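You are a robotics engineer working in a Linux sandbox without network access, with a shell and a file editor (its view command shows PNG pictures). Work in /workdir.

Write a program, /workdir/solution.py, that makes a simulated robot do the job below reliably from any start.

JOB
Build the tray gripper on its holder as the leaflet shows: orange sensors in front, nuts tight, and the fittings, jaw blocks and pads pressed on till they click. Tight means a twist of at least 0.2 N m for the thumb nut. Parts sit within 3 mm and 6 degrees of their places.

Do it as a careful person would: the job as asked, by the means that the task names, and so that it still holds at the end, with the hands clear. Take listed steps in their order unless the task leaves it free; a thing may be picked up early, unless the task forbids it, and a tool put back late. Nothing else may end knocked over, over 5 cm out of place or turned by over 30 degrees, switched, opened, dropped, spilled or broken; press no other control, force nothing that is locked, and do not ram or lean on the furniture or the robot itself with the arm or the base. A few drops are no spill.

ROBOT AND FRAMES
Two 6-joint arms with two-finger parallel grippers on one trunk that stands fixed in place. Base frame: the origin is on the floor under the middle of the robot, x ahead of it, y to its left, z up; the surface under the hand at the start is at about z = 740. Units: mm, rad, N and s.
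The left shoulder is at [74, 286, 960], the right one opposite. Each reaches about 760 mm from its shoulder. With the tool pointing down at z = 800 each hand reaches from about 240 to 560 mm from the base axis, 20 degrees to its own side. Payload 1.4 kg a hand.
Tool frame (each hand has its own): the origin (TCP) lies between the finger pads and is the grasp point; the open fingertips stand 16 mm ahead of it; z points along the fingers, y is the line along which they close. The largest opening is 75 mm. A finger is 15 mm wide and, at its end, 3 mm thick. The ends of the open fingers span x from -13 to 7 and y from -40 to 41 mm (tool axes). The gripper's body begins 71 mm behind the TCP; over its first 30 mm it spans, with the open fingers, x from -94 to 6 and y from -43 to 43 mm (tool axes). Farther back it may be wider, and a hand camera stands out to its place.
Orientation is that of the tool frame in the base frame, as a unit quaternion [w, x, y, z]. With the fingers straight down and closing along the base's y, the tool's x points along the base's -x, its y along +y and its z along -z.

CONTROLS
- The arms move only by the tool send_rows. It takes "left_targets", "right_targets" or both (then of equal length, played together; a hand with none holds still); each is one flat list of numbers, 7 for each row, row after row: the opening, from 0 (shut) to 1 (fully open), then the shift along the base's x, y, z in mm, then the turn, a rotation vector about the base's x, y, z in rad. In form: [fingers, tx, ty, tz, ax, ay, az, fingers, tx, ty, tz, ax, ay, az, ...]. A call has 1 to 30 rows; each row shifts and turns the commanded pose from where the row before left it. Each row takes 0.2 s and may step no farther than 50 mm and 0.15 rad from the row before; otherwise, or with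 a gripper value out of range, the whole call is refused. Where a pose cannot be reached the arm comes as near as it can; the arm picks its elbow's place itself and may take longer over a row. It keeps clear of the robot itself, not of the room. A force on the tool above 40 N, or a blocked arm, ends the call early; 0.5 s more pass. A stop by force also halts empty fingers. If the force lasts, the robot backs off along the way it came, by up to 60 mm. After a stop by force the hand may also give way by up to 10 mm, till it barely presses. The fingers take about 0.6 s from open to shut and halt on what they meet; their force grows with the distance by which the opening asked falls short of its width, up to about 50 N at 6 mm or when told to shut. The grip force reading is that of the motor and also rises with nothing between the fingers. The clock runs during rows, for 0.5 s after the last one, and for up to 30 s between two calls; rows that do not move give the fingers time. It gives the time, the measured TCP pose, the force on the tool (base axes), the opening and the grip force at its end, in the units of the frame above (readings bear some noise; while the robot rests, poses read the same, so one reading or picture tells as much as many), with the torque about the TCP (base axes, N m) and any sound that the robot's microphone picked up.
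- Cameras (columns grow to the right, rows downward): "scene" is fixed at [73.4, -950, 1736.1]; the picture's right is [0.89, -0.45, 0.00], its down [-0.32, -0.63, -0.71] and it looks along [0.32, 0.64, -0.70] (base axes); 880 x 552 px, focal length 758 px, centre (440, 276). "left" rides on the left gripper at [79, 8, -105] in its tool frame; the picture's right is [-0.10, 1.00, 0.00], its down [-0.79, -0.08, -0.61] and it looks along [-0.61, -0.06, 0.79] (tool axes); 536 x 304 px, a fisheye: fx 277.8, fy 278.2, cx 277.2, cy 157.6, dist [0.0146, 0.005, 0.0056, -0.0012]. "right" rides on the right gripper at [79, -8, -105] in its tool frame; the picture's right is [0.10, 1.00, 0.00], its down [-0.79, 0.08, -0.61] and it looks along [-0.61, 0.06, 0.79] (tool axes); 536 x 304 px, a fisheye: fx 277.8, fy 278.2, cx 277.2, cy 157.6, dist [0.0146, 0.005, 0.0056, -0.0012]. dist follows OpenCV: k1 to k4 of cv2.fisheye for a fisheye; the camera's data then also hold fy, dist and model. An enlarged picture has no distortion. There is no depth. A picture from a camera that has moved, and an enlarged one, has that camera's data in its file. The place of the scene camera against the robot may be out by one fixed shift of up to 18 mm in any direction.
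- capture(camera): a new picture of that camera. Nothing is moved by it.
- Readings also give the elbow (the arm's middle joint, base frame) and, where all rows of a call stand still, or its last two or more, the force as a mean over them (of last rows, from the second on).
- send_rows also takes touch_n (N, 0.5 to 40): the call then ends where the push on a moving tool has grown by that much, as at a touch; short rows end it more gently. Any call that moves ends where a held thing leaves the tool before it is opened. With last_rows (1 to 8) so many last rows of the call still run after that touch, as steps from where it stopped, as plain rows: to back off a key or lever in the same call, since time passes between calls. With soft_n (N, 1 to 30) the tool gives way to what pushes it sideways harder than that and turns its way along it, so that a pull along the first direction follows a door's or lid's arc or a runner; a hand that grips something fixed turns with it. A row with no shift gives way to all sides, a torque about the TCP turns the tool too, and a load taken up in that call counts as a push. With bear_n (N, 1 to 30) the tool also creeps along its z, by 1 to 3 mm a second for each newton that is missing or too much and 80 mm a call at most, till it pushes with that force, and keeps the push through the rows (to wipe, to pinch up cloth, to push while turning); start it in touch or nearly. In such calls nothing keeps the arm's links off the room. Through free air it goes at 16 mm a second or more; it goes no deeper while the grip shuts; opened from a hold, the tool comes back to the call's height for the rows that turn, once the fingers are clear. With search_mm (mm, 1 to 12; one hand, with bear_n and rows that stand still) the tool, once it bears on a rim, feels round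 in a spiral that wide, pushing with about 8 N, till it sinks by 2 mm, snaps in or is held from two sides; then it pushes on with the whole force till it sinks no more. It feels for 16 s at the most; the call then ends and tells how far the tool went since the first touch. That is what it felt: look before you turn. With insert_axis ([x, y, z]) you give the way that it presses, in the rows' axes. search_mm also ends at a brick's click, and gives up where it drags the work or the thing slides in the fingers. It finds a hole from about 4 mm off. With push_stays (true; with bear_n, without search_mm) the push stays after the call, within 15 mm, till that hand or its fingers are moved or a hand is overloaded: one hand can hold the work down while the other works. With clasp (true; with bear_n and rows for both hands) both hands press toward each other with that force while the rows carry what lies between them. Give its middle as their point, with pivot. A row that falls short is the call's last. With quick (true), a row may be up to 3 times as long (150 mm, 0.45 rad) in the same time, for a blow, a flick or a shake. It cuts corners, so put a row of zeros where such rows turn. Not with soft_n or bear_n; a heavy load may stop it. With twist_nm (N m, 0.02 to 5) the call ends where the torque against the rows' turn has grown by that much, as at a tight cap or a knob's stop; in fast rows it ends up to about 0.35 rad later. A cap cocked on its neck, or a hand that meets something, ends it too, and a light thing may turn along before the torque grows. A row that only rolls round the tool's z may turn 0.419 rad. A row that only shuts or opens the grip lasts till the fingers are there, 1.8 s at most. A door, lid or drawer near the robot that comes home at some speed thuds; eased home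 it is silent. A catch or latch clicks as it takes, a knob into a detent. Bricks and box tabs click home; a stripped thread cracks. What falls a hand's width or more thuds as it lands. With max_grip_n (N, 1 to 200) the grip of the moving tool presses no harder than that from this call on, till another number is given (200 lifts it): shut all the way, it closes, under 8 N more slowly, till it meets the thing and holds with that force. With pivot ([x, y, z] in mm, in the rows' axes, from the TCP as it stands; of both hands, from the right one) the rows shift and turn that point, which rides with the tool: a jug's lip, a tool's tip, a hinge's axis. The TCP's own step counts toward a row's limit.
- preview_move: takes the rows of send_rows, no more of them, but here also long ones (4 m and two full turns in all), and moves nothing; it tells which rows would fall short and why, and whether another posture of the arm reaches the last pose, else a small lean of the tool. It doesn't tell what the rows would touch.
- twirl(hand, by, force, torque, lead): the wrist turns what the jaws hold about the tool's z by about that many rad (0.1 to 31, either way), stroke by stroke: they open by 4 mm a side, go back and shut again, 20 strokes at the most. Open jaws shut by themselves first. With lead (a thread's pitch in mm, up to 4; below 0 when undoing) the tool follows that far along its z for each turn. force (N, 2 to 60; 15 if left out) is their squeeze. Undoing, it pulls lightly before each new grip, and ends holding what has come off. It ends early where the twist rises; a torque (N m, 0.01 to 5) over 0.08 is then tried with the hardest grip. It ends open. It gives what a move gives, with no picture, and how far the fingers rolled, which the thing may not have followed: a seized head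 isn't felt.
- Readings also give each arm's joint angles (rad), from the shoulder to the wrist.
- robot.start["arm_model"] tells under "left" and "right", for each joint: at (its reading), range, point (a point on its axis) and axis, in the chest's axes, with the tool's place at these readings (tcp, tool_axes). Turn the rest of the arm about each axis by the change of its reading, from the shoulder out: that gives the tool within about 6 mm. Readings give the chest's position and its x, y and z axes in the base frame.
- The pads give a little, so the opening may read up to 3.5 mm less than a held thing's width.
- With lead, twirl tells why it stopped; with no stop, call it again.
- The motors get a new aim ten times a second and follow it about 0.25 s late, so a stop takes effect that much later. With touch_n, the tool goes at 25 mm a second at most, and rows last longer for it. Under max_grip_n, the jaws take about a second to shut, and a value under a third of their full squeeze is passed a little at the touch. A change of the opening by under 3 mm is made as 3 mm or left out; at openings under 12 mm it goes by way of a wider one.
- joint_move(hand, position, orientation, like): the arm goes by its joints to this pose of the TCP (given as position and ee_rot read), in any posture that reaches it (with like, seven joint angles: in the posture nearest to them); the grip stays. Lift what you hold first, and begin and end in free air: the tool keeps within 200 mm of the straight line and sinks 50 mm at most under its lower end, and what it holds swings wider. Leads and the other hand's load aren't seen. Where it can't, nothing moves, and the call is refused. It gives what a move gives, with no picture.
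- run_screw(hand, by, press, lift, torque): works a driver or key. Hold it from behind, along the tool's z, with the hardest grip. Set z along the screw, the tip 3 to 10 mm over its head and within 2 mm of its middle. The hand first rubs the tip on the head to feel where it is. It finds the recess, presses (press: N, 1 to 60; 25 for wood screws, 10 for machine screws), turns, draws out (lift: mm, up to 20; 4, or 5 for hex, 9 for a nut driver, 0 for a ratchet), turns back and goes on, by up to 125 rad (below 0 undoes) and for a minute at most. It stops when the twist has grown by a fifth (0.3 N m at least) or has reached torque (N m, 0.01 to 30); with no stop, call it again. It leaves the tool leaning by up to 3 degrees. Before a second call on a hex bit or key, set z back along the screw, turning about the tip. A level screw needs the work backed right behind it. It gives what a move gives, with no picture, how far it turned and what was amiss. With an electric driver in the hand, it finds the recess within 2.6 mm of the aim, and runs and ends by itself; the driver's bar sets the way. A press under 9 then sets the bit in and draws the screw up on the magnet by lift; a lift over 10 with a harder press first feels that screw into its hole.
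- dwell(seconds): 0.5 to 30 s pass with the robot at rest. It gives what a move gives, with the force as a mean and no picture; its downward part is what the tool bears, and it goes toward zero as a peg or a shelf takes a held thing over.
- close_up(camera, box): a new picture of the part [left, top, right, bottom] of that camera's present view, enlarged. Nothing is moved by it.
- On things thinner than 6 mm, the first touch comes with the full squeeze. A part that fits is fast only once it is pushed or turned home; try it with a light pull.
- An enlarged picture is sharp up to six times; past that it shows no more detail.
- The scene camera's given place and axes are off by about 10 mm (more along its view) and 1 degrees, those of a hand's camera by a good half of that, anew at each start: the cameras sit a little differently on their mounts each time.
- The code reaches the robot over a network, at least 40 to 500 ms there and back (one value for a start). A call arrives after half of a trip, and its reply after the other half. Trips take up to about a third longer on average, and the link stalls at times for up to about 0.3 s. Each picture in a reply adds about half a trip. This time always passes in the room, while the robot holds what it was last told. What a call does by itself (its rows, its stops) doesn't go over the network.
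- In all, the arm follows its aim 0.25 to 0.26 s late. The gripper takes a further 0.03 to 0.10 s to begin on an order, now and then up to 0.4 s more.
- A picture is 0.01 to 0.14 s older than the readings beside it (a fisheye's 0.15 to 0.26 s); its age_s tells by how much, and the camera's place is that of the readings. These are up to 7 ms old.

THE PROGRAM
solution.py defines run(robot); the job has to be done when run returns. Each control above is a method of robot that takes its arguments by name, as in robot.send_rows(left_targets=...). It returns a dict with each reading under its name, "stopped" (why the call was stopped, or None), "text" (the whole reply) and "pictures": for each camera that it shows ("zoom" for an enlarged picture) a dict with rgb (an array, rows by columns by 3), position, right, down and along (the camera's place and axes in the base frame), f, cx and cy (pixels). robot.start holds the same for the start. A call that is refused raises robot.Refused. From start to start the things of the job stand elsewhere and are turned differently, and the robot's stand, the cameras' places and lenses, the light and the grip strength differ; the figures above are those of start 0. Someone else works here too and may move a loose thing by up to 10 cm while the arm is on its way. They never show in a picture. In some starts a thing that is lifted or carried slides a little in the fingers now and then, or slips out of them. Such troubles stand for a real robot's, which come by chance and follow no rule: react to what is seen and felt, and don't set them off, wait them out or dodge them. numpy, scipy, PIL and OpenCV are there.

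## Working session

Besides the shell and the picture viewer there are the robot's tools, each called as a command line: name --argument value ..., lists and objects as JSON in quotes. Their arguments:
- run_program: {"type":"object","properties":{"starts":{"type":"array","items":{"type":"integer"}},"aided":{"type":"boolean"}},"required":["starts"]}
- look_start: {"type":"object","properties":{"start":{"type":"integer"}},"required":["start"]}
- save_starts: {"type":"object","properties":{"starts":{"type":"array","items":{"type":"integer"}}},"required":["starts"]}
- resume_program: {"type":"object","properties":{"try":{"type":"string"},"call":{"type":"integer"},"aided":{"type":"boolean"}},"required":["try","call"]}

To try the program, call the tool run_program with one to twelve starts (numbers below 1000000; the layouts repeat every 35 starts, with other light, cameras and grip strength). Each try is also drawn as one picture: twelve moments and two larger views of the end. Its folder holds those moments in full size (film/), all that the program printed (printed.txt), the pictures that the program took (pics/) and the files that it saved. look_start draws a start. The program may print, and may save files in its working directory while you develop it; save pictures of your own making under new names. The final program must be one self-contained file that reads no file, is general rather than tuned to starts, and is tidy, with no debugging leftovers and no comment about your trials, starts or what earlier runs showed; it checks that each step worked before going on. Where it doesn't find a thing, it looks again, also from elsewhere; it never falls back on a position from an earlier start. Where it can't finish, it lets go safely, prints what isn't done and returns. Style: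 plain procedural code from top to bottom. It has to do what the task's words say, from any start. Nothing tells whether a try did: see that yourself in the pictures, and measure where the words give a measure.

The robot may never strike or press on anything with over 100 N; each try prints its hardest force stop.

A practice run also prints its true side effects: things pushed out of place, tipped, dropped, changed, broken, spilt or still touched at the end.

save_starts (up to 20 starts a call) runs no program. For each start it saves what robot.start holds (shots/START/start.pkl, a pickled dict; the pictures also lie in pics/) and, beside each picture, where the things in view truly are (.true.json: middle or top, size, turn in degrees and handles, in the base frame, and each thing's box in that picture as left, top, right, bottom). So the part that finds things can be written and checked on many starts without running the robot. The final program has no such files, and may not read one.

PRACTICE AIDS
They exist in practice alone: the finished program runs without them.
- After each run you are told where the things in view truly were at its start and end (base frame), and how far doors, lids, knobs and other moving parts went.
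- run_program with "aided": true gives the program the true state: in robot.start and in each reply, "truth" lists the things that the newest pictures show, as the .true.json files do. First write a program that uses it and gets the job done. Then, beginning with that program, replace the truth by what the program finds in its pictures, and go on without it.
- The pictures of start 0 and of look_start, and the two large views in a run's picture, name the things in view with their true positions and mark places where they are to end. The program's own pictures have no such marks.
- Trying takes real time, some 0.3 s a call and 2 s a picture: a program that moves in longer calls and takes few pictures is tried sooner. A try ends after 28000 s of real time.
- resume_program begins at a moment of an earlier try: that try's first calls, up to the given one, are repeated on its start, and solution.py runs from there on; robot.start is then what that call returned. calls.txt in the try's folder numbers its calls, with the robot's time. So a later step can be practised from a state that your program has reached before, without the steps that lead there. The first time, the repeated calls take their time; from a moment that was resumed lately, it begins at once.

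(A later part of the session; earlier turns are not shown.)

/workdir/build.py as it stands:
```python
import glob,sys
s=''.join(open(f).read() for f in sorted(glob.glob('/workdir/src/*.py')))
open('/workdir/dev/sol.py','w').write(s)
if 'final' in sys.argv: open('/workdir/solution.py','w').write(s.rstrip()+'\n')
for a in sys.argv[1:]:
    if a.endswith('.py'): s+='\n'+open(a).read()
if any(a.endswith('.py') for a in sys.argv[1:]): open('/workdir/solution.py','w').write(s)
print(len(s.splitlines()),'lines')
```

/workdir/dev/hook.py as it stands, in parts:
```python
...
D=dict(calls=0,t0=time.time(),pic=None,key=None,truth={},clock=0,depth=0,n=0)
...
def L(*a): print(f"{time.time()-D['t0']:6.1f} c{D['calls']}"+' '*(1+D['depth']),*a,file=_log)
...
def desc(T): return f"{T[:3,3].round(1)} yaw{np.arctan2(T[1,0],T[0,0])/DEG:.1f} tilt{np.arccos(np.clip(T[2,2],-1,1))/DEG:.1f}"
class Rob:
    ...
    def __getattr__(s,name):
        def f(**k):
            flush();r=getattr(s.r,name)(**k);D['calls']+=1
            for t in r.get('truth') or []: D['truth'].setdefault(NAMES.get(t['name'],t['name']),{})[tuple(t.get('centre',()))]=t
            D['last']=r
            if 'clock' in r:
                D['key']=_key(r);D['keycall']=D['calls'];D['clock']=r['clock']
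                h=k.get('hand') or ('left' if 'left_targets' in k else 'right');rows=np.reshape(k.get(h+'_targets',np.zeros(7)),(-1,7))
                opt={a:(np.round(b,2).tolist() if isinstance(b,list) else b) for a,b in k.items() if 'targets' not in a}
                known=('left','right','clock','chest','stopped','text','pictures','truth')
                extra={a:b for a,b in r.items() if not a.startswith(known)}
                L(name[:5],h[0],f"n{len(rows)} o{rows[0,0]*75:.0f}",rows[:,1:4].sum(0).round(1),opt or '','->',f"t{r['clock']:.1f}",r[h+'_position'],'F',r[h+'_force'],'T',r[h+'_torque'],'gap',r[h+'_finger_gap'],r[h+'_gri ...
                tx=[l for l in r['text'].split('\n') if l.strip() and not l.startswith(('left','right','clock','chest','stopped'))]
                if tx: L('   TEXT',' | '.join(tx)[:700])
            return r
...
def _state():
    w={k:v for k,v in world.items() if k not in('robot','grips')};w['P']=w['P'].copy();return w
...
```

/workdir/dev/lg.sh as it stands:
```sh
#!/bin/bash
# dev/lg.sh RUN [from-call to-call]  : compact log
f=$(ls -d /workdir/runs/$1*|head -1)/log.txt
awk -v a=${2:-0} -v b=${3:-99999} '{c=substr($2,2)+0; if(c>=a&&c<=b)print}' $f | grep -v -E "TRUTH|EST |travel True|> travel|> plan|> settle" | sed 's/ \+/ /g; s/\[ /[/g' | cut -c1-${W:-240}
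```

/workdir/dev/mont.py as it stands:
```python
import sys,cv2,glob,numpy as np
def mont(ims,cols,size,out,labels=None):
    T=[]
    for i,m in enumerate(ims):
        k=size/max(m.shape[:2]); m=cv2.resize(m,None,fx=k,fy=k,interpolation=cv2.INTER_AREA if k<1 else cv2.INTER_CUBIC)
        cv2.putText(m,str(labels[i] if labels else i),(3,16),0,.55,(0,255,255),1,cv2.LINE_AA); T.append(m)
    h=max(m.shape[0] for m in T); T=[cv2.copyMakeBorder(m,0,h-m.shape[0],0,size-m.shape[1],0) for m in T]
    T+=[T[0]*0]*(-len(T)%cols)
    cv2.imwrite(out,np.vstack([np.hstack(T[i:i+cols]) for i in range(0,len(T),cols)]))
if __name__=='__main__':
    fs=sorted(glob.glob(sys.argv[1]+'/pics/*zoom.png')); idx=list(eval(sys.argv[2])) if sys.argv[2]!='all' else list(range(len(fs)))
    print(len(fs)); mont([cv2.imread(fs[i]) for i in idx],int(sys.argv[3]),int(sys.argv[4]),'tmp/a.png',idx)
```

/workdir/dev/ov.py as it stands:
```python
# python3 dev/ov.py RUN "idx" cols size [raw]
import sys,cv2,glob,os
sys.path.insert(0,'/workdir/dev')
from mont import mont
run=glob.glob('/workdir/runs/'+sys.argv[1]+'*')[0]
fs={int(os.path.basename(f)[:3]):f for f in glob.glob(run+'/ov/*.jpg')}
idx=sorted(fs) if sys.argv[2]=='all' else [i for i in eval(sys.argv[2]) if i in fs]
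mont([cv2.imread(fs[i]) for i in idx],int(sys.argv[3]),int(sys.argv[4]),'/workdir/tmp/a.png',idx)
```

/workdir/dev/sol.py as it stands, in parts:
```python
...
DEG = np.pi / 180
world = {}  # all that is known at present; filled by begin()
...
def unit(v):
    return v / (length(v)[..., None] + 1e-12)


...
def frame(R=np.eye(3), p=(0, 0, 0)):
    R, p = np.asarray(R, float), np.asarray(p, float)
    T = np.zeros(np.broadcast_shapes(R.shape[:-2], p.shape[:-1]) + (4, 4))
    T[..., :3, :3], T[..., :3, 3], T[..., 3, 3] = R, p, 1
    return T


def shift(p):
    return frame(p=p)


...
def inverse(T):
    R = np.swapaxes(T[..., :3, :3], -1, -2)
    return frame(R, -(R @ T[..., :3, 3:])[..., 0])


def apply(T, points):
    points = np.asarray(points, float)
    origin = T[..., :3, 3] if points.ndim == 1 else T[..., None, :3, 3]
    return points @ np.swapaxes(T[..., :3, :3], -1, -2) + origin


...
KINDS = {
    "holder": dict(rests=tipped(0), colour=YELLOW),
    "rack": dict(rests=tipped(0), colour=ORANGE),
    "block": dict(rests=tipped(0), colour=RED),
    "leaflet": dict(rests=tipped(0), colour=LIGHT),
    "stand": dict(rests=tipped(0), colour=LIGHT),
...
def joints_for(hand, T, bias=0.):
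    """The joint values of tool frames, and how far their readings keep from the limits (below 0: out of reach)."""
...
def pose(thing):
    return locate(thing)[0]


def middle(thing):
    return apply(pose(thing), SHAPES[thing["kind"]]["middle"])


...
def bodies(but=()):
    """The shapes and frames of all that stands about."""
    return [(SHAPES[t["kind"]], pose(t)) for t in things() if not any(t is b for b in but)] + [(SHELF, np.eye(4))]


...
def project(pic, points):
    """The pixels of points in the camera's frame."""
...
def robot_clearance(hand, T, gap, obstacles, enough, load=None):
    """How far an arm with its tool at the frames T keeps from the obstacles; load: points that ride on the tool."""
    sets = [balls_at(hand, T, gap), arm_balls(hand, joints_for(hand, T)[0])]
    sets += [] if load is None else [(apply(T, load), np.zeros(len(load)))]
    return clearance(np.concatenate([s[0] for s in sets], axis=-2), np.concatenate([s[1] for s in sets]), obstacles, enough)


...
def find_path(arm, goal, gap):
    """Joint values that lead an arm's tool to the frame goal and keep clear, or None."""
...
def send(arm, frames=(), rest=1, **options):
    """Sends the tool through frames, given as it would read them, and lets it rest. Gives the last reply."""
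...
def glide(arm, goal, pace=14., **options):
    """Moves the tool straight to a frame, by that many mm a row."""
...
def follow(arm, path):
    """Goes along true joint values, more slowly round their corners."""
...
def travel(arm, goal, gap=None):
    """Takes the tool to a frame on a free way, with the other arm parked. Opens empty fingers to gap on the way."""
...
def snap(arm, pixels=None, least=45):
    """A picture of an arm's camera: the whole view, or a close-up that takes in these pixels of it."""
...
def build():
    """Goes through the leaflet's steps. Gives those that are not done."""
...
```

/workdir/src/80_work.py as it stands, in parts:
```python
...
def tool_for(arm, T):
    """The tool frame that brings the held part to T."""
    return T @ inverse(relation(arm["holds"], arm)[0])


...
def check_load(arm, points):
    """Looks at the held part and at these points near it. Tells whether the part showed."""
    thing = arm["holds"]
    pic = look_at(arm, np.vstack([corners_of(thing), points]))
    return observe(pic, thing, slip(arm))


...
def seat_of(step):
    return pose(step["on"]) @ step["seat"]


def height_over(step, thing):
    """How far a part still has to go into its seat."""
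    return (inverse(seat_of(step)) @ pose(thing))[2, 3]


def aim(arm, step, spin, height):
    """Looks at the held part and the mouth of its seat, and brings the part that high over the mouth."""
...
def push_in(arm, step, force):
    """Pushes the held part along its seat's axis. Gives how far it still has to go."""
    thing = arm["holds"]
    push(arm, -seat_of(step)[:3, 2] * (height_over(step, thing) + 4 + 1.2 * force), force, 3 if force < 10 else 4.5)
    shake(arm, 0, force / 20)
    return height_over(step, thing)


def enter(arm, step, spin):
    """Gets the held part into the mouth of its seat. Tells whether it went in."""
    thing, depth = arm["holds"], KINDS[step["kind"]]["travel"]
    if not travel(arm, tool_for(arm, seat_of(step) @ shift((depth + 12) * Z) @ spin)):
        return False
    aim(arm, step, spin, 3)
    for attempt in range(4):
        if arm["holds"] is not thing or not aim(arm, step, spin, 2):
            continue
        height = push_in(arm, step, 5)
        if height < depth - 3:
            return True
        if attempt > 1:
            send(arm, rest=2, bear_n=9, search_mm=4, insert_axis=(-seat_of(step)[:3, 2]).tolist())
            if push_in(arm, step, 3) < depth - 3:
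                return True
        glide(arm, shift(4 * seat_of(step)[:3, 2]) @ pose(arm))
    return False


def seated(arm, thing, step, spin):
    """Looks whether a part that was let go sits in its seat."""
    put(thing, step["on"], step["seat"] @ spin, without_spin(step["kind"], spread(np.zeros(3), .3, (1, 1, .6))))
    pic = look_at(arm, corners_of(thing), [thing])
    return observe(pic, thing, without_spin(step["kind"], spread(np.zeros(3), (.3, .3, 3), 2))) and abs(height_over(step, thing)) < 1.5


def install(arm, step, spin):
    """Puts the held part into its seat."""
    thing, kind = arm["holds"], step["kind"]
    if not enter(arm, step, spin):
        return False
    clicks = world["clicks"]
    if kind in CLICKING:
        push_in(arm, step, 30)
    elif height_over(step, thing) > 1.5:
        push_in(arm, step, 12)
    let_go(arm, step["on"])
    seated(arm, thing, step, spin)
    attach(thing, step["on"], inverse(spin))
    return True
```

```bash
cd /workdir; W=200 dev/lg.sh 009 28 | grep -E "push_in|seated|fit_part|SNAP|touch_n|twirl|REL|TOOL|TEXT|enter|plan" | grep -v "> push_in\|> seated\|> enter\|< fit_p"; W=150 dev/lg.sh 009 126 140
```

```text
 76.5 c36 send_ r n9 o0 [-0. 0. -24.8] {'touch_n': 5} -> t48.9 [446.1, -60.7, 799.7] F [0.1, 0.1, 1.4] T [0.0, 0.0, 0.02] gap 6.4 50.0 stopped in row 8 (right hand): the force on the tool changed by a
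 76.5 c36 < push_in 0.79 [0.6 -0.6 0.8] yaw30.2 tilt0.2
 76.5 c36 < enter True 
 81.6 c39 < seated True [0.1 0.1 0.1] yaw30.0 tilt0.8
 81.6 c39 SNAP call 38
 81.6 c39 > fit_part dowel
 81.8 c39 < plan leg [260. -340. 755.] cost2.5 right w8 finalTrue [449.3 -35.5 768. ] yaw30.0 tilt0.0
 121.3 c55 send_ r n9 o0 [-0. 0. -24.6] {'touch_n': 5} -> t77.9 [445.9, -34.7, 800.1] F [0.8, 0.9, 1.4] T [-0.03, 0.03, -0.01] gap 6.4 49.9 stopped in row 9 (right hand): the force on the tool changed
 121.3 c55 < push_in -0.48 [0.4 0.2 -0.5] yaw30.0 tilt0.2
 121.3 c55 < enter True 
 125.8 c58 < seated True [0.1 0.1 0.1] yaw30.0 tilt0.7
 125.8 c58 SNAP call 57
 125.8 c58 > fit_part adapter
 126.2 c58 < plan leg [554. 70. 745.] cost10.1 left w52 finalFalse [488. 396. 740.] yaw-160.0 tilt0.0
 157.5 c72 send_ l n4 o0 [0. 0. -9.] {'touch_n': 4} -> t106.1 [477.1, 399.0, 759.3] F [-2.0, -0.3, -0.1] T [0.08, 0.0, 0.01] gap 51.2 50.1 stopped in row 3 (left hand): the force on the tool changed b
 160.1 c74 < plan leg [486. 394. 745.] cost2.9 left w52 finalTrue [435.8 -52.5 780. ] yaw-0.5 tilt0.0
 203.7 c91 send_ l n23 o0 [-0. 0. -68.6] {'touch_n': 5} -> t139.8 [432.2, -42.8, 839.3] F [-3.3, 2.8, -1.5] T [-0.01, -0.03, 0.02] gap 51.2 50.4 stopped in row 8 (left hand): the force on the tool cha
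 203.7 c91 < push_in 40.16 [-1.4 -0.4 40.2] yaw-0.2 tilt0.2
 203.7 c91 < enter True 
 205.9 c92 send_ l n14 o0 [-0. 0. -58.6] {'touch_n': 12} -> t141.1 [431.9, -42.9, 839.3] F [-0.5, 0.7, -0.4] T [0.0, 0.02, -0.01] gap 51.2 50.1 stopped in row 3 (left hand): the force on the tool chan
 205.9 c92 < push_in 39.75 [-1.7 -0.5 39.7] yaw-0.2 tilt0.4
 210.6 c95 < seated False [0. 0. 0.] yaw0.0 tilt0.0
 210.6 c95 SNAP call 94
 210.6 c95 > fit_part head
 211.5 c95 < plan leg [379. 221. 760.] cost8.9 left w52 finalFalse [344. 360. 740.] yaw-160.0 tilt0.0
 241.1 c107 send_ l n4 o0 [0. 0. -9.] {'touch_n': 4} -> t162.0 [335.3, 359.4, 766.6] F [-0.7, -0.4, -4.5] T [0.11, -0.02, 0.02] gap 52.0 49.6 stopped in row 4 (left hand): the force on the tool change
 243.0 c109 < plan leg [344. 359. 760.] cost2.5 left w52 finalTrue [435.8 -53.4 790. ] yaw-0.6 tilt0.0
 276.1 c126 send_ l n20 o0 [-0. 0. -58.9] {'touch_n': 5} -> t195.0 [433.2, -47.7, 854.0] F [-1.0, 0.4, -1.7] T [0.17, 0.02, 0.0] gap 52.0 50.0 stopped in row 6 (left hand): the force on the tool chang
 276.1 c126 < push_in 39.2 [-0.7 -0.7 39.2] yaw0.0 tilt0.1
 276.1 c126 < enter True 
 278.5 c127 send_ l n13 o0 [-0. 0. -57.6] {'touch_n': 12} -> t196.4 [432.9, -47.2, 854.2] F [2.1, 0.5, -0.2] T [-0.19, 0.01, 0.0] gap 52.0 50.2 stopped in row 3 (left hand): the force on the tool chan
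 278.5 c127 < push_in 39.24 [-1.2 -0.3 39.2] yaw0.0 tilt0.1
 283.7 c130 < seated False [0. 0. 0.] yaw0.0 tilt0.0
 283.7 c130 SNAP call 129
 283.7 c130 > fit_part nut
 283.7 c130 < plan leg [324. -49. 748.] cost2.5 right w25.1 finalTrue [435.5 -95.6 822. ] yaw119.4 tilt0.0
 283.7 c130 < plan leg [373. -160. 747.] cost2.9 right w25.1 finalTrue [435.5 -95.6 822. ] yaw119.4 tilt0.0
 320.1 c146 send_ r n9 o0 [-0. 0. -25.9] {'touch_n': 5} -> t226.7 [432.6, -90.4, 857.9] F [-0.2, 0.0, 0.5] T [-0.02, -0.01, 0.0] gap 23.2 50.3 stopped in row 4 (right hand): the force on the tool chan
 320.1 c146 < push_in 12.33 [1.9 -0.3 12.3] yaw120.2 tilt0.7
 321.9 c147 REL [0.1 0.2 11.7] yaw120.3 tilt0.5 tool [435.6 -95.3 856.6] yaw-60.4 tilt179.7
 354.1 c148 twirl r n1 o0 [0. 0. 0.] {'hand': 'right', 'by': 6.28, 'lead': 1, 'torque': 0.4} -> t250.3 [433.7, -88.9, 854.4] F [-0.1, 0.3, 0.3] T [-0.05, 0.01, -0.03] gap 0.0 28.1 the grip shut on not
 354.1 c148 TEXT fingers rolled: 3.316 | strokes: 2
 354.1 c148 TOOL [2.3 2.1 31.3] yaw-69.4 tilt179.4
 276.1 c126 send_ l n20 o0 [-0. 0. -58.9] {'touch_n': 5} -> t195.0 [433.2, -47.7, 854.0] F [-1.0, 0.4, -1.7] T [0.17, 0.02, 0.0] gap 52.0 50.0 stopped
 276.1 c126 < push_in 39.2 [-0.7 -0.7 39.2] yaw0.0 tilt0.1
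 276.1 c126 < enter True 
 276.1 c126 > push_in left head 12
 278.5 c127 send_ l n13 o0 [-0. 0. -57.6] {'touch_n': 12} -> t196.4 [432.9, -47.2, 854.2] F [2.1, 0.5, -0.2] T [-0.19, 0.01, 0.0] gap 52.0 50.2 stoppe
 278.5 c127 < push_in 39.24 [-1.2 -0.3 39.2] yaw0.0 tilt0.1
 280.5 c128 send_ l n1 o62 [0. 0. 0.] -> t197.5 [433.2, -48.2, 853.7] F [-0.1, 1.4, -0.1] T [0.02, -0.01, 0.01] gap 62.0 0.0 
 282.0 c129 send_ l n5 o62 [-0.1 12.6 39.9] -> t199.2 [433.3, -35.5, 891.3] F [-0.1, 0.0, -0.4] T [-0.03, -0.01, 0.04] gap 62.0 0.1 
 282.0 c129 > seated left head head [0. 0. 0.] yaw0.0 tilt0.0
 283.5 c130 PIC 42 l zoom f722
 283.6 c130 fit holder n76 e0.24 c1.00 s2.2 [1.6 -0. 0.2] 0.3deg
 283.6 c130 fit stand n18 e0.28 c0.91 s0.2 [0.2 -0.5 0.5] 0.1deg
 283.6 c130 fit buffer n57 e0.70 c1.00 s1.3 [1.2 -0.3 -0.6] 0.2deg
 283.6 c130 fit nut n62 e0.48 c0.46 s1.9 [0.3 -0.6 0.4] 0.3deg
 283.6 c130 fit head n162 e0.07 c1.00 s5.1 [0.4 0.7 -0.2] 1.6deg
 283.7 c130 fit head wide n186 e0.13 c0.89 s18.5 [1.5 -2.9 -7.3] 7.6deg
 283.7 c130 < seated False [0. 0. 0.] yaw0.0 tilt0.0
 283.7 c130 < install True 
 283.7 c130 < fit_part True 
 283.7 c130 SNAP call 129
 283.7 c130 > fit_part nut
 283.7 c130 < plan leg [324. -49. 748.] cost2.5 right w25.1 finalTrue [435.5 -95.6 822. ] yaw119.4 tilt0.0
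 283.7 c130 < plan leg [373. -160. 747.] cost2.9 right w25.1 finalTrue [435.5 -95.6 822. ] yaw119.4 tilt0.0
 283.7 c130 > take nut leg
 287.9 c131 send_ l n22 o62 [-223. 509.5 86.5] -> t205.1 [211.0, 474.0, 979.4] F [0.5, 0.0, -0.4] T [0.0, 0.0, 0.0] gap 62.0 0.0 
 292.2 c132 send_ r n25 o35 [104.2 431.2 -173. ] -> t210.8 [320.1, -48.1, 806.6] F [0.1, -0.8, 0.4] T [-0.02, -0.01, 0.02] gap 34.4 0.1 
 294.3 c133 PIC 43 r zoom f982
 294.4 c133 fit nut n62 e0.77 c0.83 s16.5 [-1.4 3.3 0.5] 0.8deg
 294.4 c133 fit nut wide n60 e0.87 c0.83 s1.3 [-1.6 3.7 -0.1] 2.5deg
 295.7 c134 send_ r n2 o35 [-0.3 3. -9.6] -> t212.4 [319.3, -45.4, 798.0] F [0.4, -1.1, -0.3] T [0.01, -0.01, 0.02] gap 34.4 0.0 
 296.8 c135 send_ r n5 o35 [-0.2 0.2 -33. ] -> t214.2 [319.9, -44.4, 763.6] F [0.1, 0.0, 0.9] T [0.0, 0.0, 0.02] gap 34.4 0.0 
 298.2 c136 PIC 44 r zoom f1000
 298.3 c136 fit nut n62 e0.85 c0.84 s1.6 [-0.6 0.3 0.1] 0.7deg
 299.8 c137 send_ r n1 o0 [0. 0. 0.] -> t215.7 [319.7, -44.3, 763.2] F [0.4, -0.5, 0.0] T [-0.03, -0.01, -0.01] gap 23.2 50.3 
 302.0 c138 send_ r n3 o0 [0. 0. 29.9] -> t217.1 [319.6, -45.2, 791.4] F [0.3, 0.1, 0.0] T [0.02, 0.03, 0.01] gap 23.2 49.9 
 302.0 c138 < take True 
 306.5 c139 send_ r n9 o0 [112.6 -46.4 79.2] -> t219.6 [431.9, -91.0, 871.5] F [0.3, 0.5, -0.1] T [-0.01, 0.01, 0.02] gap 23.2 50.5 
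 308.2 c140 PIC 45 r zoom f1001
 308.2 c140 fit holder n18 e0.72 c1.00 s2.1 [-0.2 -1.3 0.1] 0.3deg
 308.2 c140 fit head n65 e0.63 c1.00 s31.0 [-2. 2.5 -0.3] 3.9deg
 308.3 c140 fit nut n38 e0.84 c0.84 s2.6 [-0.3 0.1 -1. ] 0.4deg
 308.3 c140 fit nut wide n38 e0.84 c0.84 s1.3 [-0.4 0.3 -1.3] 0.4deg
```

```bash
cd /workdir; W=420 dev/lg.sh 009 146 149 | grep -E "touch_n|twirl"; python3 dev/ov.py 009 "[37,41,42,45,46,47,48,49]" 4 500
```

```text
 320.1 c146 send_ r n9 o0 [-0. 0. -25.9] {'touch_n': 5} -> t226.7 [432.6, -90.4, 857.9] F [-0.2, 0.0, 0.5] T [-0.02, -0.01, 0.0] gap 23.2 50.3 stopped in row 4 (right hand): the force on the tool changed by as much as was asked; the commanded pose now lies on the row's line, as far along as the tool got 
 354.1 c148 twirl r n1 o0 [0. 0. 0.] {'hand': 'right', 'by': 6.28, 'lead': 1, 'torque': 0.4} -> t250.3 [433.7, -88.9, 854.4] F [-0.1, 0.3, 0.3] T [-0.05, 0.01, -0.03] gap 0.0 28.1 the grip shut on nothing {'fingers rolled': 3.316, 'strokes': 2}
```

View /workdir/tmp/a.png

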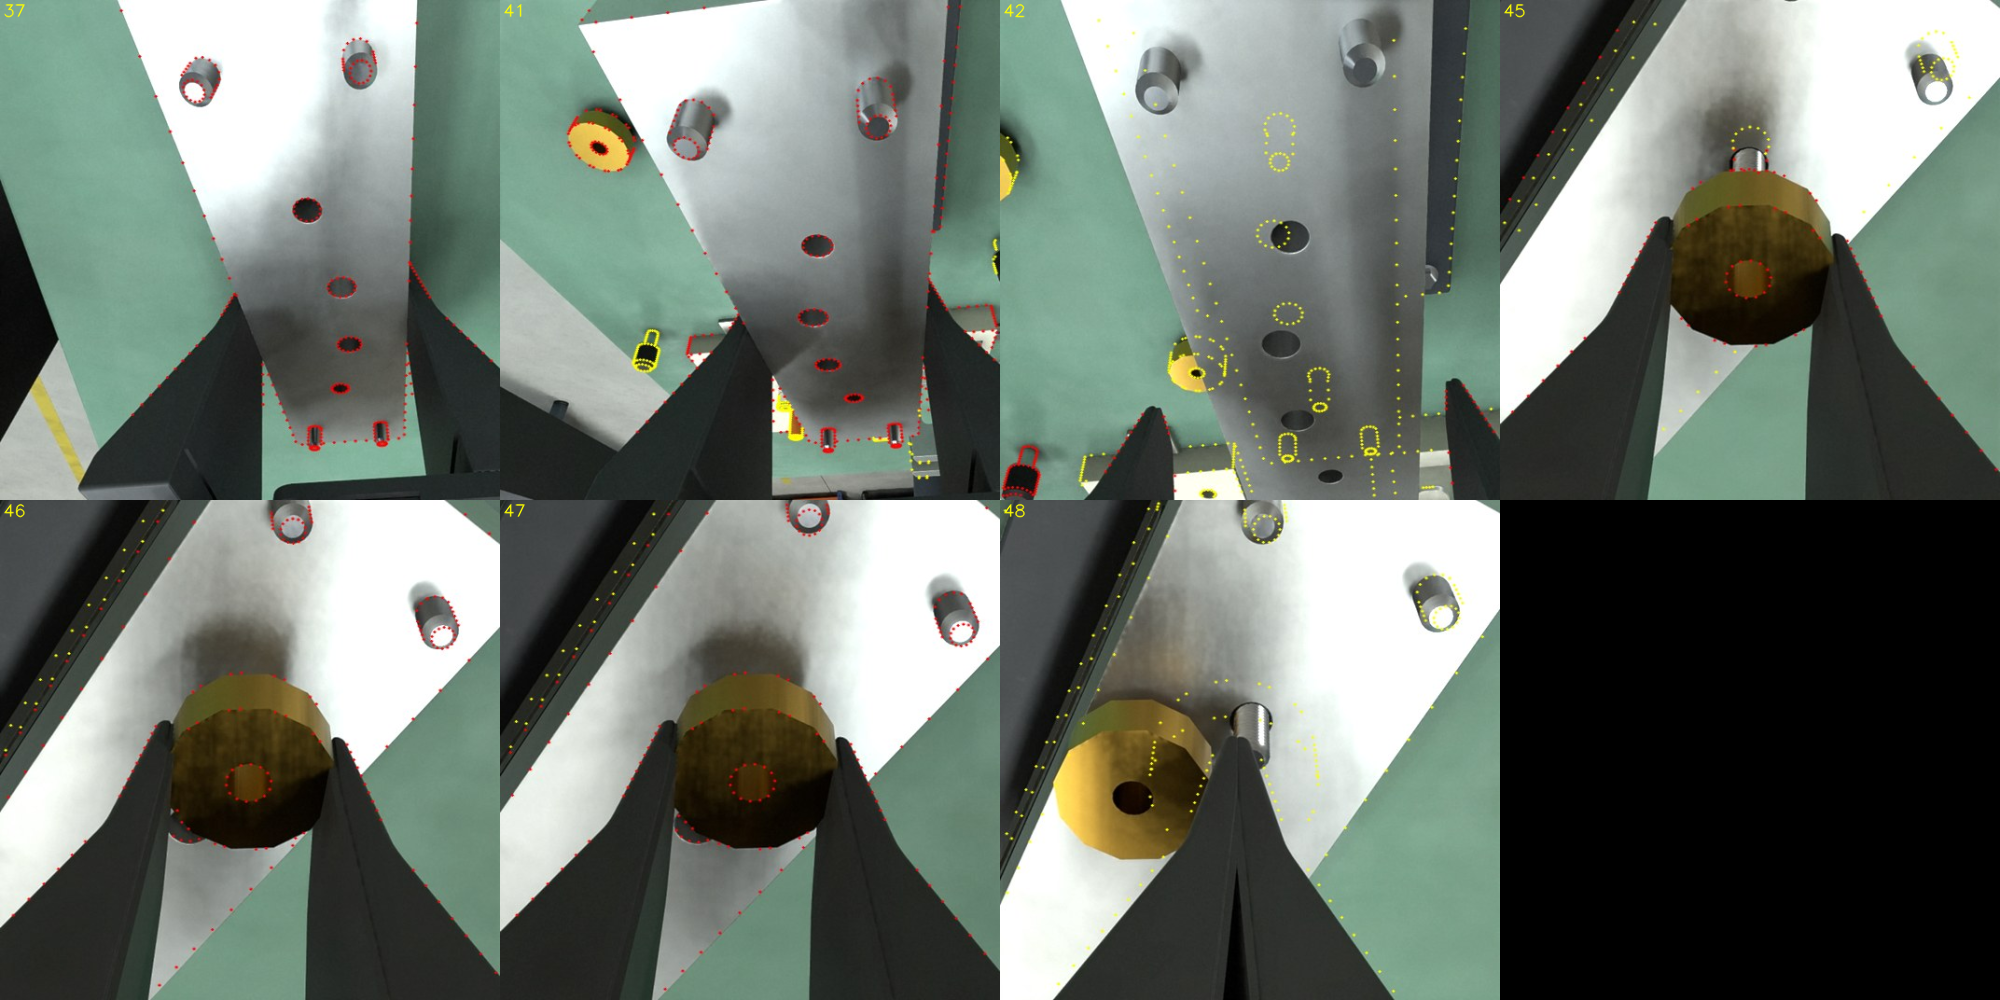

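```bash
cd /workdir; python3 - <<'EOF'
p='src/80_work.py';s=open(p).read()
old=s[s.index('def enter'):s.index('def seated')]
new='''def feel(arm, step):
    """Lets the hand feel round for the way in."""
    send(arm, rest=2, bear_n=9, search_mm=4, insert_axis=(-seat_of(step)[:3, 2]).tolist())


def enter(arm, step, spin):
    """Lowers the held part into its seat as far as it goes lightly. Tells whether it got there."""
    thing, facts = arm["holds"], KINDS[step["kind"]]
    if not travel(arm, tool_for(arm, seat_of(step) @ shift((facts["travel"] + 12) * Z) @ spin)):
        return False
    aim(arm, step, spin, 3)
    for attempt in range(3):
        if arm["holds"] is thing and aim(arm, step, spin, 2):
            height = push_in(arm, step, 5)
            for _ in range(3):
                if height > facts.get("resists", 0) + 1.8 and (attempt or height < facts["travel"] - 3) and arm["holds"] is thing:
                    feel(arm, step)
                    before, height = height, push_in(arm, step, 5)
                    if height > before - 2:
                        break
            if arm["holds"] is not thing or height < facts.get("resists", 0) + 1.8:
                return arm["holds"] is thing
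            glide(arm, shift((facts["travel"] + 4 - height) * seat_of(step)[:3, 2]) @ pose(arm), 8)
    return False


'''
s=s.replace(old,new)
s=s.replace('''    elif height_over(step, thing) > 1.5:
        push_in(arm, step, 12)
''','')
open(p,'w').write(s)
p='dev/hook.py';s=open(p).read()
s=s.replace("'; the commanded pose is now the measured one',' [reset]')","'; the commanded pose is now the measured one',' [reset]').replace(\"the force on the tool changed by as much as was asked; the commanded pose now lies on the row's line, as far along as the tool got\",'TOUCH').replace('stopped in ','').replace(' (right hand)','').replace(' (left hand)','')")
s=s.replace("if tx: L(","tx+=[l for l in r['text'].split('\\n') if 'since the first' in l and l not in tx]\n                if tx: L(")
open(p,'w').write(s)
EOF
cat > dev/e1.py <<'EOF'
_inst=install
def watch(o,P):
    return snap(o,project(o['lens'],apply(inverse(pose(o['camera'])),P)),45)
def observer(o,p,d=200,el=12,az=60):
    s=1 if o['name']=='left' else -1
    for el in (el,el+6,el+12):
      for tilt in (0,12,24):
        v=np.array([np.cos(az*DEG)*np.cos(el*DEG),-s*np.sin(az*DEG)*np.cos(el*DEG),-np.sin(el*DEG)]);h=unit(v*[1,1,0]);a=(el-37+tilt)*DEG*-1
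        z=np.cos(a)*h+np.sin(a)*Z*-1;a2=(el+37+20-tilt)*DEG;z=np.cos(a2)*h-np.sin(a2)*Z;x=-np.sin(a2)*h-np.cos(a2)*Z
        T=frame(np.c_[x,np.cross(z,x),z],np.zeros(3));T[:3,3]=p-d*v-T[:3,:3]@[79,0,-105]
        m=joints_for(o['name'],T)[1];c=robot_clearance(o['name'],T[None],20,bodies(),30)[0];L('obs',el,tilt,m,c)
        if m>.05 and c>15: o['opening']=1.;path=find_path(o,T,75);follow(o,path);return
def install(arm,step,spin):
    if step['kind']!='nut': return _inst(arm,step,spin)
    t=arm['holds'];rel=lambda:L('REL',desc(inverse(seat_of(step))@pose(t)),'tool',desc(pose(arm)))
    travel(arm,tool_for(arm,seat_of(step)@shift(25*Z)@spin));aim(arm,step,spin,3);aim(arm,step,spin,2);push_in(arm,step,5);check_load(arm,middle(t));rel()
    L('SNAPNUT',D['keycall']);world['x_spin']=spin;world['x_arm']=arm['name'];pickle.dump(_state(),open(f"/workdir/snaps/{D['key']}.pkl",'wb'))
    feel(arm,step);rel();check_load(arm,middle(t));rel()
    return True
def main():
    world['steps']=world['steps'][:5];build()
EOF
python3 build.py dev/hook.py dev/e1.py
```

```text
1824 lines
```

resume_program --try "009_start0" --call 57

```text
start 0: the program ran to its end; ended at 267 s after 92 calls; force stops 0; side effects: grip nut is still touched; picture: runs/010_start0/film.png
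truly, at the start (base frame, mm): adapter plate middle [550.0, 69.0, 745.0], turned 164.0 degrees; gripper head middle [370.0, 222.0, 760.0], turned 110.0 degrees; dowel pin middle [256.0, -340.0, 755.0], turned 124.0 degrees; finger plate middle [490.0, -243.0, 799.0], turned -90.0 degrees; lock pin middle [435.0, -374.0, 764.0], turned 90.0 degrees; tray sensor middle [301.0, -354.0, 768.0], turned -90.0 degrees; rubber buffer middle [252.0, -224.0, 757.0], turned -43.0 degrees; dowel pin middle [384.0, -195.0, 755.0], turned 56.0 degrees; finger plate middle [490.0, -287.0, 799.0], turned -90.0 degrees; lock pin middle [435.0, -426.0, 764.0], turned 90.0 degrees; tray sensor middle [349.0, -354.0, 768.0], turned -90.0 degrees; rubber buffer middle [527.0, -151.0, 756.0], turned -81.0 degrees; thumb nut middle [318.0, -47.0, 747.0], turned -47.0 degrees; air fitting middle [301.0, -306.0, 763.0], turned -90.0 degrees; jaw block middle [586.0, 166.0, 756.0], turned -90.0 degrees; finger pad middle [567.0, -321.0, 749.0], turned 140.0 degrees
truly, at the end (base frame, mm): adapter plate middle [430.0, -49.0, 785.0], turned -90.0 degrees; gripper head middle [430.0, -50.0, 810.0], turned -90.0 degrees; dowel pin middle [445.0, -37.0, 783.0], turned -137.0 degrees; finger plate middle [490.0, -243.0, 799.0], turned -90.0 degrees; lock pin middle [435.0, -374.0, 764.0], turned 90.0 degrees; tray sensor middle [301.0, -354.0, 768.0], turned -90.0 degrees; rubber buffer middle [252.0, -224.0, 757.0], turned -43.0 degrees; dowel pin middle [445.0, -63.0, 783.0], turned 66.0 degrees; finger plate middle [490.0, -287.0, 799.0], turned -90.0 degrees; lock pin middle [435.0, -426.0, 764.0], turned 90.0 degrees; tray sensor middle [349.0, -354.0, 768.0], turned -90.0 degrees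; rubber buffer middle [527.0, -151.0, 756.0], turned -81.0 degrees; thumb nut middle [427.0, -93.0, 843.0], turned -85.0 degrees; air fitting middle [301.0, -306.0, 763.0], turned -90.0 degrees; jaw block middle [586.0, 166.0, 756.0], turned -90.0 degrees; finger pad middle [567.0, -321.0, 749.0], turned 140.0 degrees
missing []
real 291 s, clock 266, calls 92, pics 22
```

```bash
cd /workdir; W=260 dev/lg.sh 010 | grep -E "push_in|seated|fit_part|SNAP|touch_n|bear_n|REL|TOOL|TEXT|enter|plan" | grep -v "> push_in\|> seated\|> enter\|< fit_p"; W=150 dev/lg.sh 010 80 | grep -v "^.* [<>]"; python3 dev/ov.py 010 "range(15,23)" 4 500
```

```text
 86.0 c0 SNAP call 0
 86.0 c0 > fit_part adapter
 86.5 c0 < plan leg [554. 70. 745.] cost10.1 left w52 finalFalse [488. 396. 740.] yaw-160.0 tilt0.0
 109.2 c14 send_ l n4 o0 [0. 0. -9.] {'touch_n': 4} -> t105.8 [477.1, 400.6, 756.8] F [-1.0, -1.0, -0.1] T [0.0, 0.0, -0.04] gap 51.2 50.1 row 3: TOUCH 
 111.0 c16 < plan leg [487. 394. 745.] cost2.9 left w52 finalTrue [435.9 -52.7 780. ] yaw-0.6 tilt0.0
 141.7 c33 send_ l n23 o0 [-0. 0. -67.] {'touch_n': 5} -> t142.6 [433.0, -42.3, 800.9] F [-1.5, 1.7, -1.6] T [0.01, 0.0, 0.03] gap 51.2 49.9 row 23: TOUCH 
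 141.7 c33 < push_in 1.14 [-0.9 -0.7 1.1] yaw-0.1 tilt0.2
 141.7 c33 < enter True 
 145.9 c36 < seated True [-0.1 0.4 -0.3] yaw-0.1 tilt0.2
 145.9 c36 SNAP call 35
 145.9 c36 > fit_part head
 146.8 c36 < plan leg [379. 221. 760.] cost8.9 left w52 finalFalse [344. 360. 740.] yaw-160.0 tilt0.0
 169.0 c48 send_ l n4 o0 [0. 0. -9.] {'touch_n': 4} -> t163.4 [335.3, 359.8, 765.7] F [1.4, -0.3, -4.7] T [0.16, 0.02, 0.04] gap 52.0 49.9 row 4: TOUCH 
 172.0 c50 < plan leg [344. 361. 760.] cost2.5 left w52 finalTrue [436. -53.3 790. ] yaw-0.6 tilt0.0
 207.6 c67 send_ l n20 o0 [-0. 0. -57.8] {'touch_n': 5} -> t197.4 [432.8, -46.3, 843.3] F [-0.6, 0.6, -5.6] T [0.02, 0.0, 0.01] gap 52.0 50.1 row 9: TOUCH 
 207.6 c67 < push_in 28.6 [-1.6 0.7 28.6] yaw0.1 tilt0.7
 230.8 c68 send_ l n2 o0 [0. 0. 0.] {'bear_n': 9, 'search_mm': 4, 'insert_axis': [-0.0, 0.0, -1.0]} -> t216.1 [430.8, -46.9, 813.2] F [0.9, 0.6, 1.2] T [-0.4, 0.05, 0.06] gap 52.0 50.0 {'the left tool went since the first touch': [0.0, 0.0, -0.4]}
 230.8 c68 TEXT the left tool went since the first touch: [0.0, 0.0, -0.4]
 233.8 c69 send_ l n3 o0 [-0. 0. -8.6] {'touch_n': 5} -> t217.4 [431.3, -47.8, 813.2] F [-1.8, 1.7, -0.6] T [-0.1, 0.1, 0.01] gap 52.0 50.5 row 3: TOUCH 
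 233.8 c69 < push_in -1.37 [-3.1 -1.4 -1.4] yaw0.2 tilt0.8
 233.8 c69 < enter True 
 237.5 c72 < seated True [-0. 0.2 -0.1] yaw0.1 tilt0.1
 237.5 c72 SNAP call 71
 237.5 c72 > fit_part nut
 237.6 c72 < plan leg [324. -50. 748.] cost2.4 right w25.1 finalTrue [435.9 -95.8 822. ] yaw29.3 tilt0.0
 237.6 c72 < plan leg [373. -161. 747.] cost2.9 right w25.1 finalTrue [435.9 -95.8 822. ] yaw119.3 tilt0.0
 266.1 c89 send_ r n9 o0 [-0. 0. -24.4] {'touch_n': 5} -> t248.4 [429.0, -92.4, 857.0] F [-1.0, -0.7, -0.6] T [0.03, -0.01, -0.01] gap 23.2 49.8 row 4: TOUCH 
 266.1 c89 < push_in 11.21 [-0.7 -0.7 11.2] yaw30.0 tilt0.1
 267.8 c90 REL [-0.8 0.4 10.8] yaw30.1 tilt0.4 tool [432.1 -97.5 856.7] yaw-150.6 tilt171.0
 267.8 c90 SNAPNUT 89
 288.7 c91 send_ r n2 o0 [0. 0. 0.] {'bear_n': 9, 'search_mm': 4, 'insert_axis': [-0.0, 0.0, -1.0]} -> t266.3 [428.5, -92.5, 855.6] F [-1.1, 0.3, 7.7] T [0.04, 0.0, -0.01] gap 23.2 50.8 {'the right tool went since the first touch': [0.1, -0.3, -0.1]}
 288.7 c91 TEXT the right tool went since the first touch: [0.1, -0.3, -0.1]
 288.7 c91 REL [-0.8 -0. 9.9] yaw29.7 tilt1.0 tool [431.8 -98.1 855.7] yaw-151.0 tilt170.3
 290.9 c92 REL [-0.1 0.6 9.9] yaw29.7 tilt1.3 tool [432.4 -97.5 855.9] yaw-150.9 tilt170.0
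 250.7 c80 send_ r n1 o0 [0. 0. 0.] -> t237.0 [318.9, -43.7, 762.2] F [-0.7, -1.3, 0.0] T [0.0, -0.02, 0.0] gap 23.2 50.3 
 252.0 c81 send_ r n3 o0 [-0.1 -0.1 29.9] -> t238.3 [318.9, -44.1, 790.5] F [-0.4, 1.0, -1.1] T [0.0, -0.01, -0.01] gap 23.2 49.9 
 255.3 c82 send_ r n11 o0 [112.5 -45.3 79.2] -> t241.3 [431.5, -88.9, 871.0] F [-1.0, -0.1, -1.0] T [-0.02, -0.01, 0.0] gap 23.2 50.6 
 256.8 c83 PIC 19 r zoom f986
 256.9 c83 fit holder n26 e0.88 c0.50 s3.2 [-0.9 1.3 0.1] 0.2deg
 256.9 c83 fit head n108 e0.73 c0.95 s4.7 [-1. 1.6 -0.1] 0.4deg
 256.9 c83 fit nut n38 e0.79 c0.84 s3.6 [0.7 0.6 -0.3] 1.0deg
 257.0 c83 fit nut wide n38 e0.89 c0.84 s2.7 [2.2 1.6 -2. ] 0.3deg
 258.4 c84 send_ r n2 o0 [-1.8 -2.8 -9. ] -> t243.0 [429.2, -91.8, 863.3] F [-0.4, -1.0, -1.2] T [0.0, 0.03, 0.02] gap 23.2 50.1 
 260.5 c85 send_ r n2 o0 [0.4 0.3 -1.4] -> t244.1 [429.6, -91.0, 861.4] F [-1.3, -0.7, -0.7] T [0.01, 0.0, 0.01] gap 23.2 50.5 
 262.0 c86 PIC 20 r zoom f994
 262.1 c86 fit head n109 e0.74 c0.94 s0.4 [0.1 -0.2 0.2] 0.0deg
 262.1 c86 fit nut n38 e0.92 c0.84 s1.0 [0.5 0.5 -0.7] 0.2deg
 263.6 c87 send_ r n2 o0 [0.1 -0.6 -0.2] -> t245.8 [430.5, -91.8, 861.1] F [-0.5, -0.2, -0.6] T [-0.02, -0.01, 0.01] gap 23.2 50.3 
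 264.7 c88 send_ r n2 o0 [-0.6 0.1 0.1] -> t246.9 [428.9, -91.6, 860.2] F [0.8, 0.3, -0.7] T [0.0, 0.0, 0.0] gap 23.2 49.8 
 266.1 c89 send_ r n9 o0 [-0. 0. -24.4] {'touch_n': 5} -> t248.4 [429.0, -92.4, 857.0] F [-1.0, -0.7, -0.6] T [0.03, -0.01, -0.01] gap 23.2 49.8 row 4
 267.7 c90 PIC 21 r zoom f1000
 267.7 c90 fit head n97 e0.73 c1.00 s2.1 [0.3 -0.5 -0.3] 0.3deg
 267.7 c90 fit nut n38 e0.92 c0.84 s0.7 [0.5 0.4 -0.6] 0.2deg
 267.8 c90 REL [-0.8 0.4 10.8] yaw30.1 tilt0.4 tool [432.1 -97.5 856.7] yaw-150.6 tilt171.0
 267.8 c90 SNAPNUT 89
 288.7 c91 send_ r n2 o0 [0. 0. 0.] {'bear_n': 9, 'search_mm': 4, 'insert_axis': [-0.0, 0.0, -1.0]} -> t266.3 [428.5, -92.5, 855.6] F [-1.1, 0.3, 7.7]
 288.7 c91 TEXT the right tool went since the first touch: [0.1, -0.3, -0.1]
 288.7 c91 REL [-0.8 -0. 9.9] yaw29.7 tilt1.0 tool [431.8 -98.1 855.7] yaw-151.0 tilt170.3
 290.8 c92 PIC 22 r zoom f1000
 290.9 c92 fit head n95 e0.69 c1.00 s11.3 [-0.6 -0.3 -0.9] 0.3deg
 290.9 c92 fit nut n38 e0.92 c0.84 s0.4 [0.3 0.2 -0.4] 0.2deg
 290.9 c92 REL [-0.1 0.6 9.9] yaw29.7 tilt1.3 tool [432.4 -97.5 855.9] yaw-150.9 tilt170.0
 291.0 c92 missing []
```

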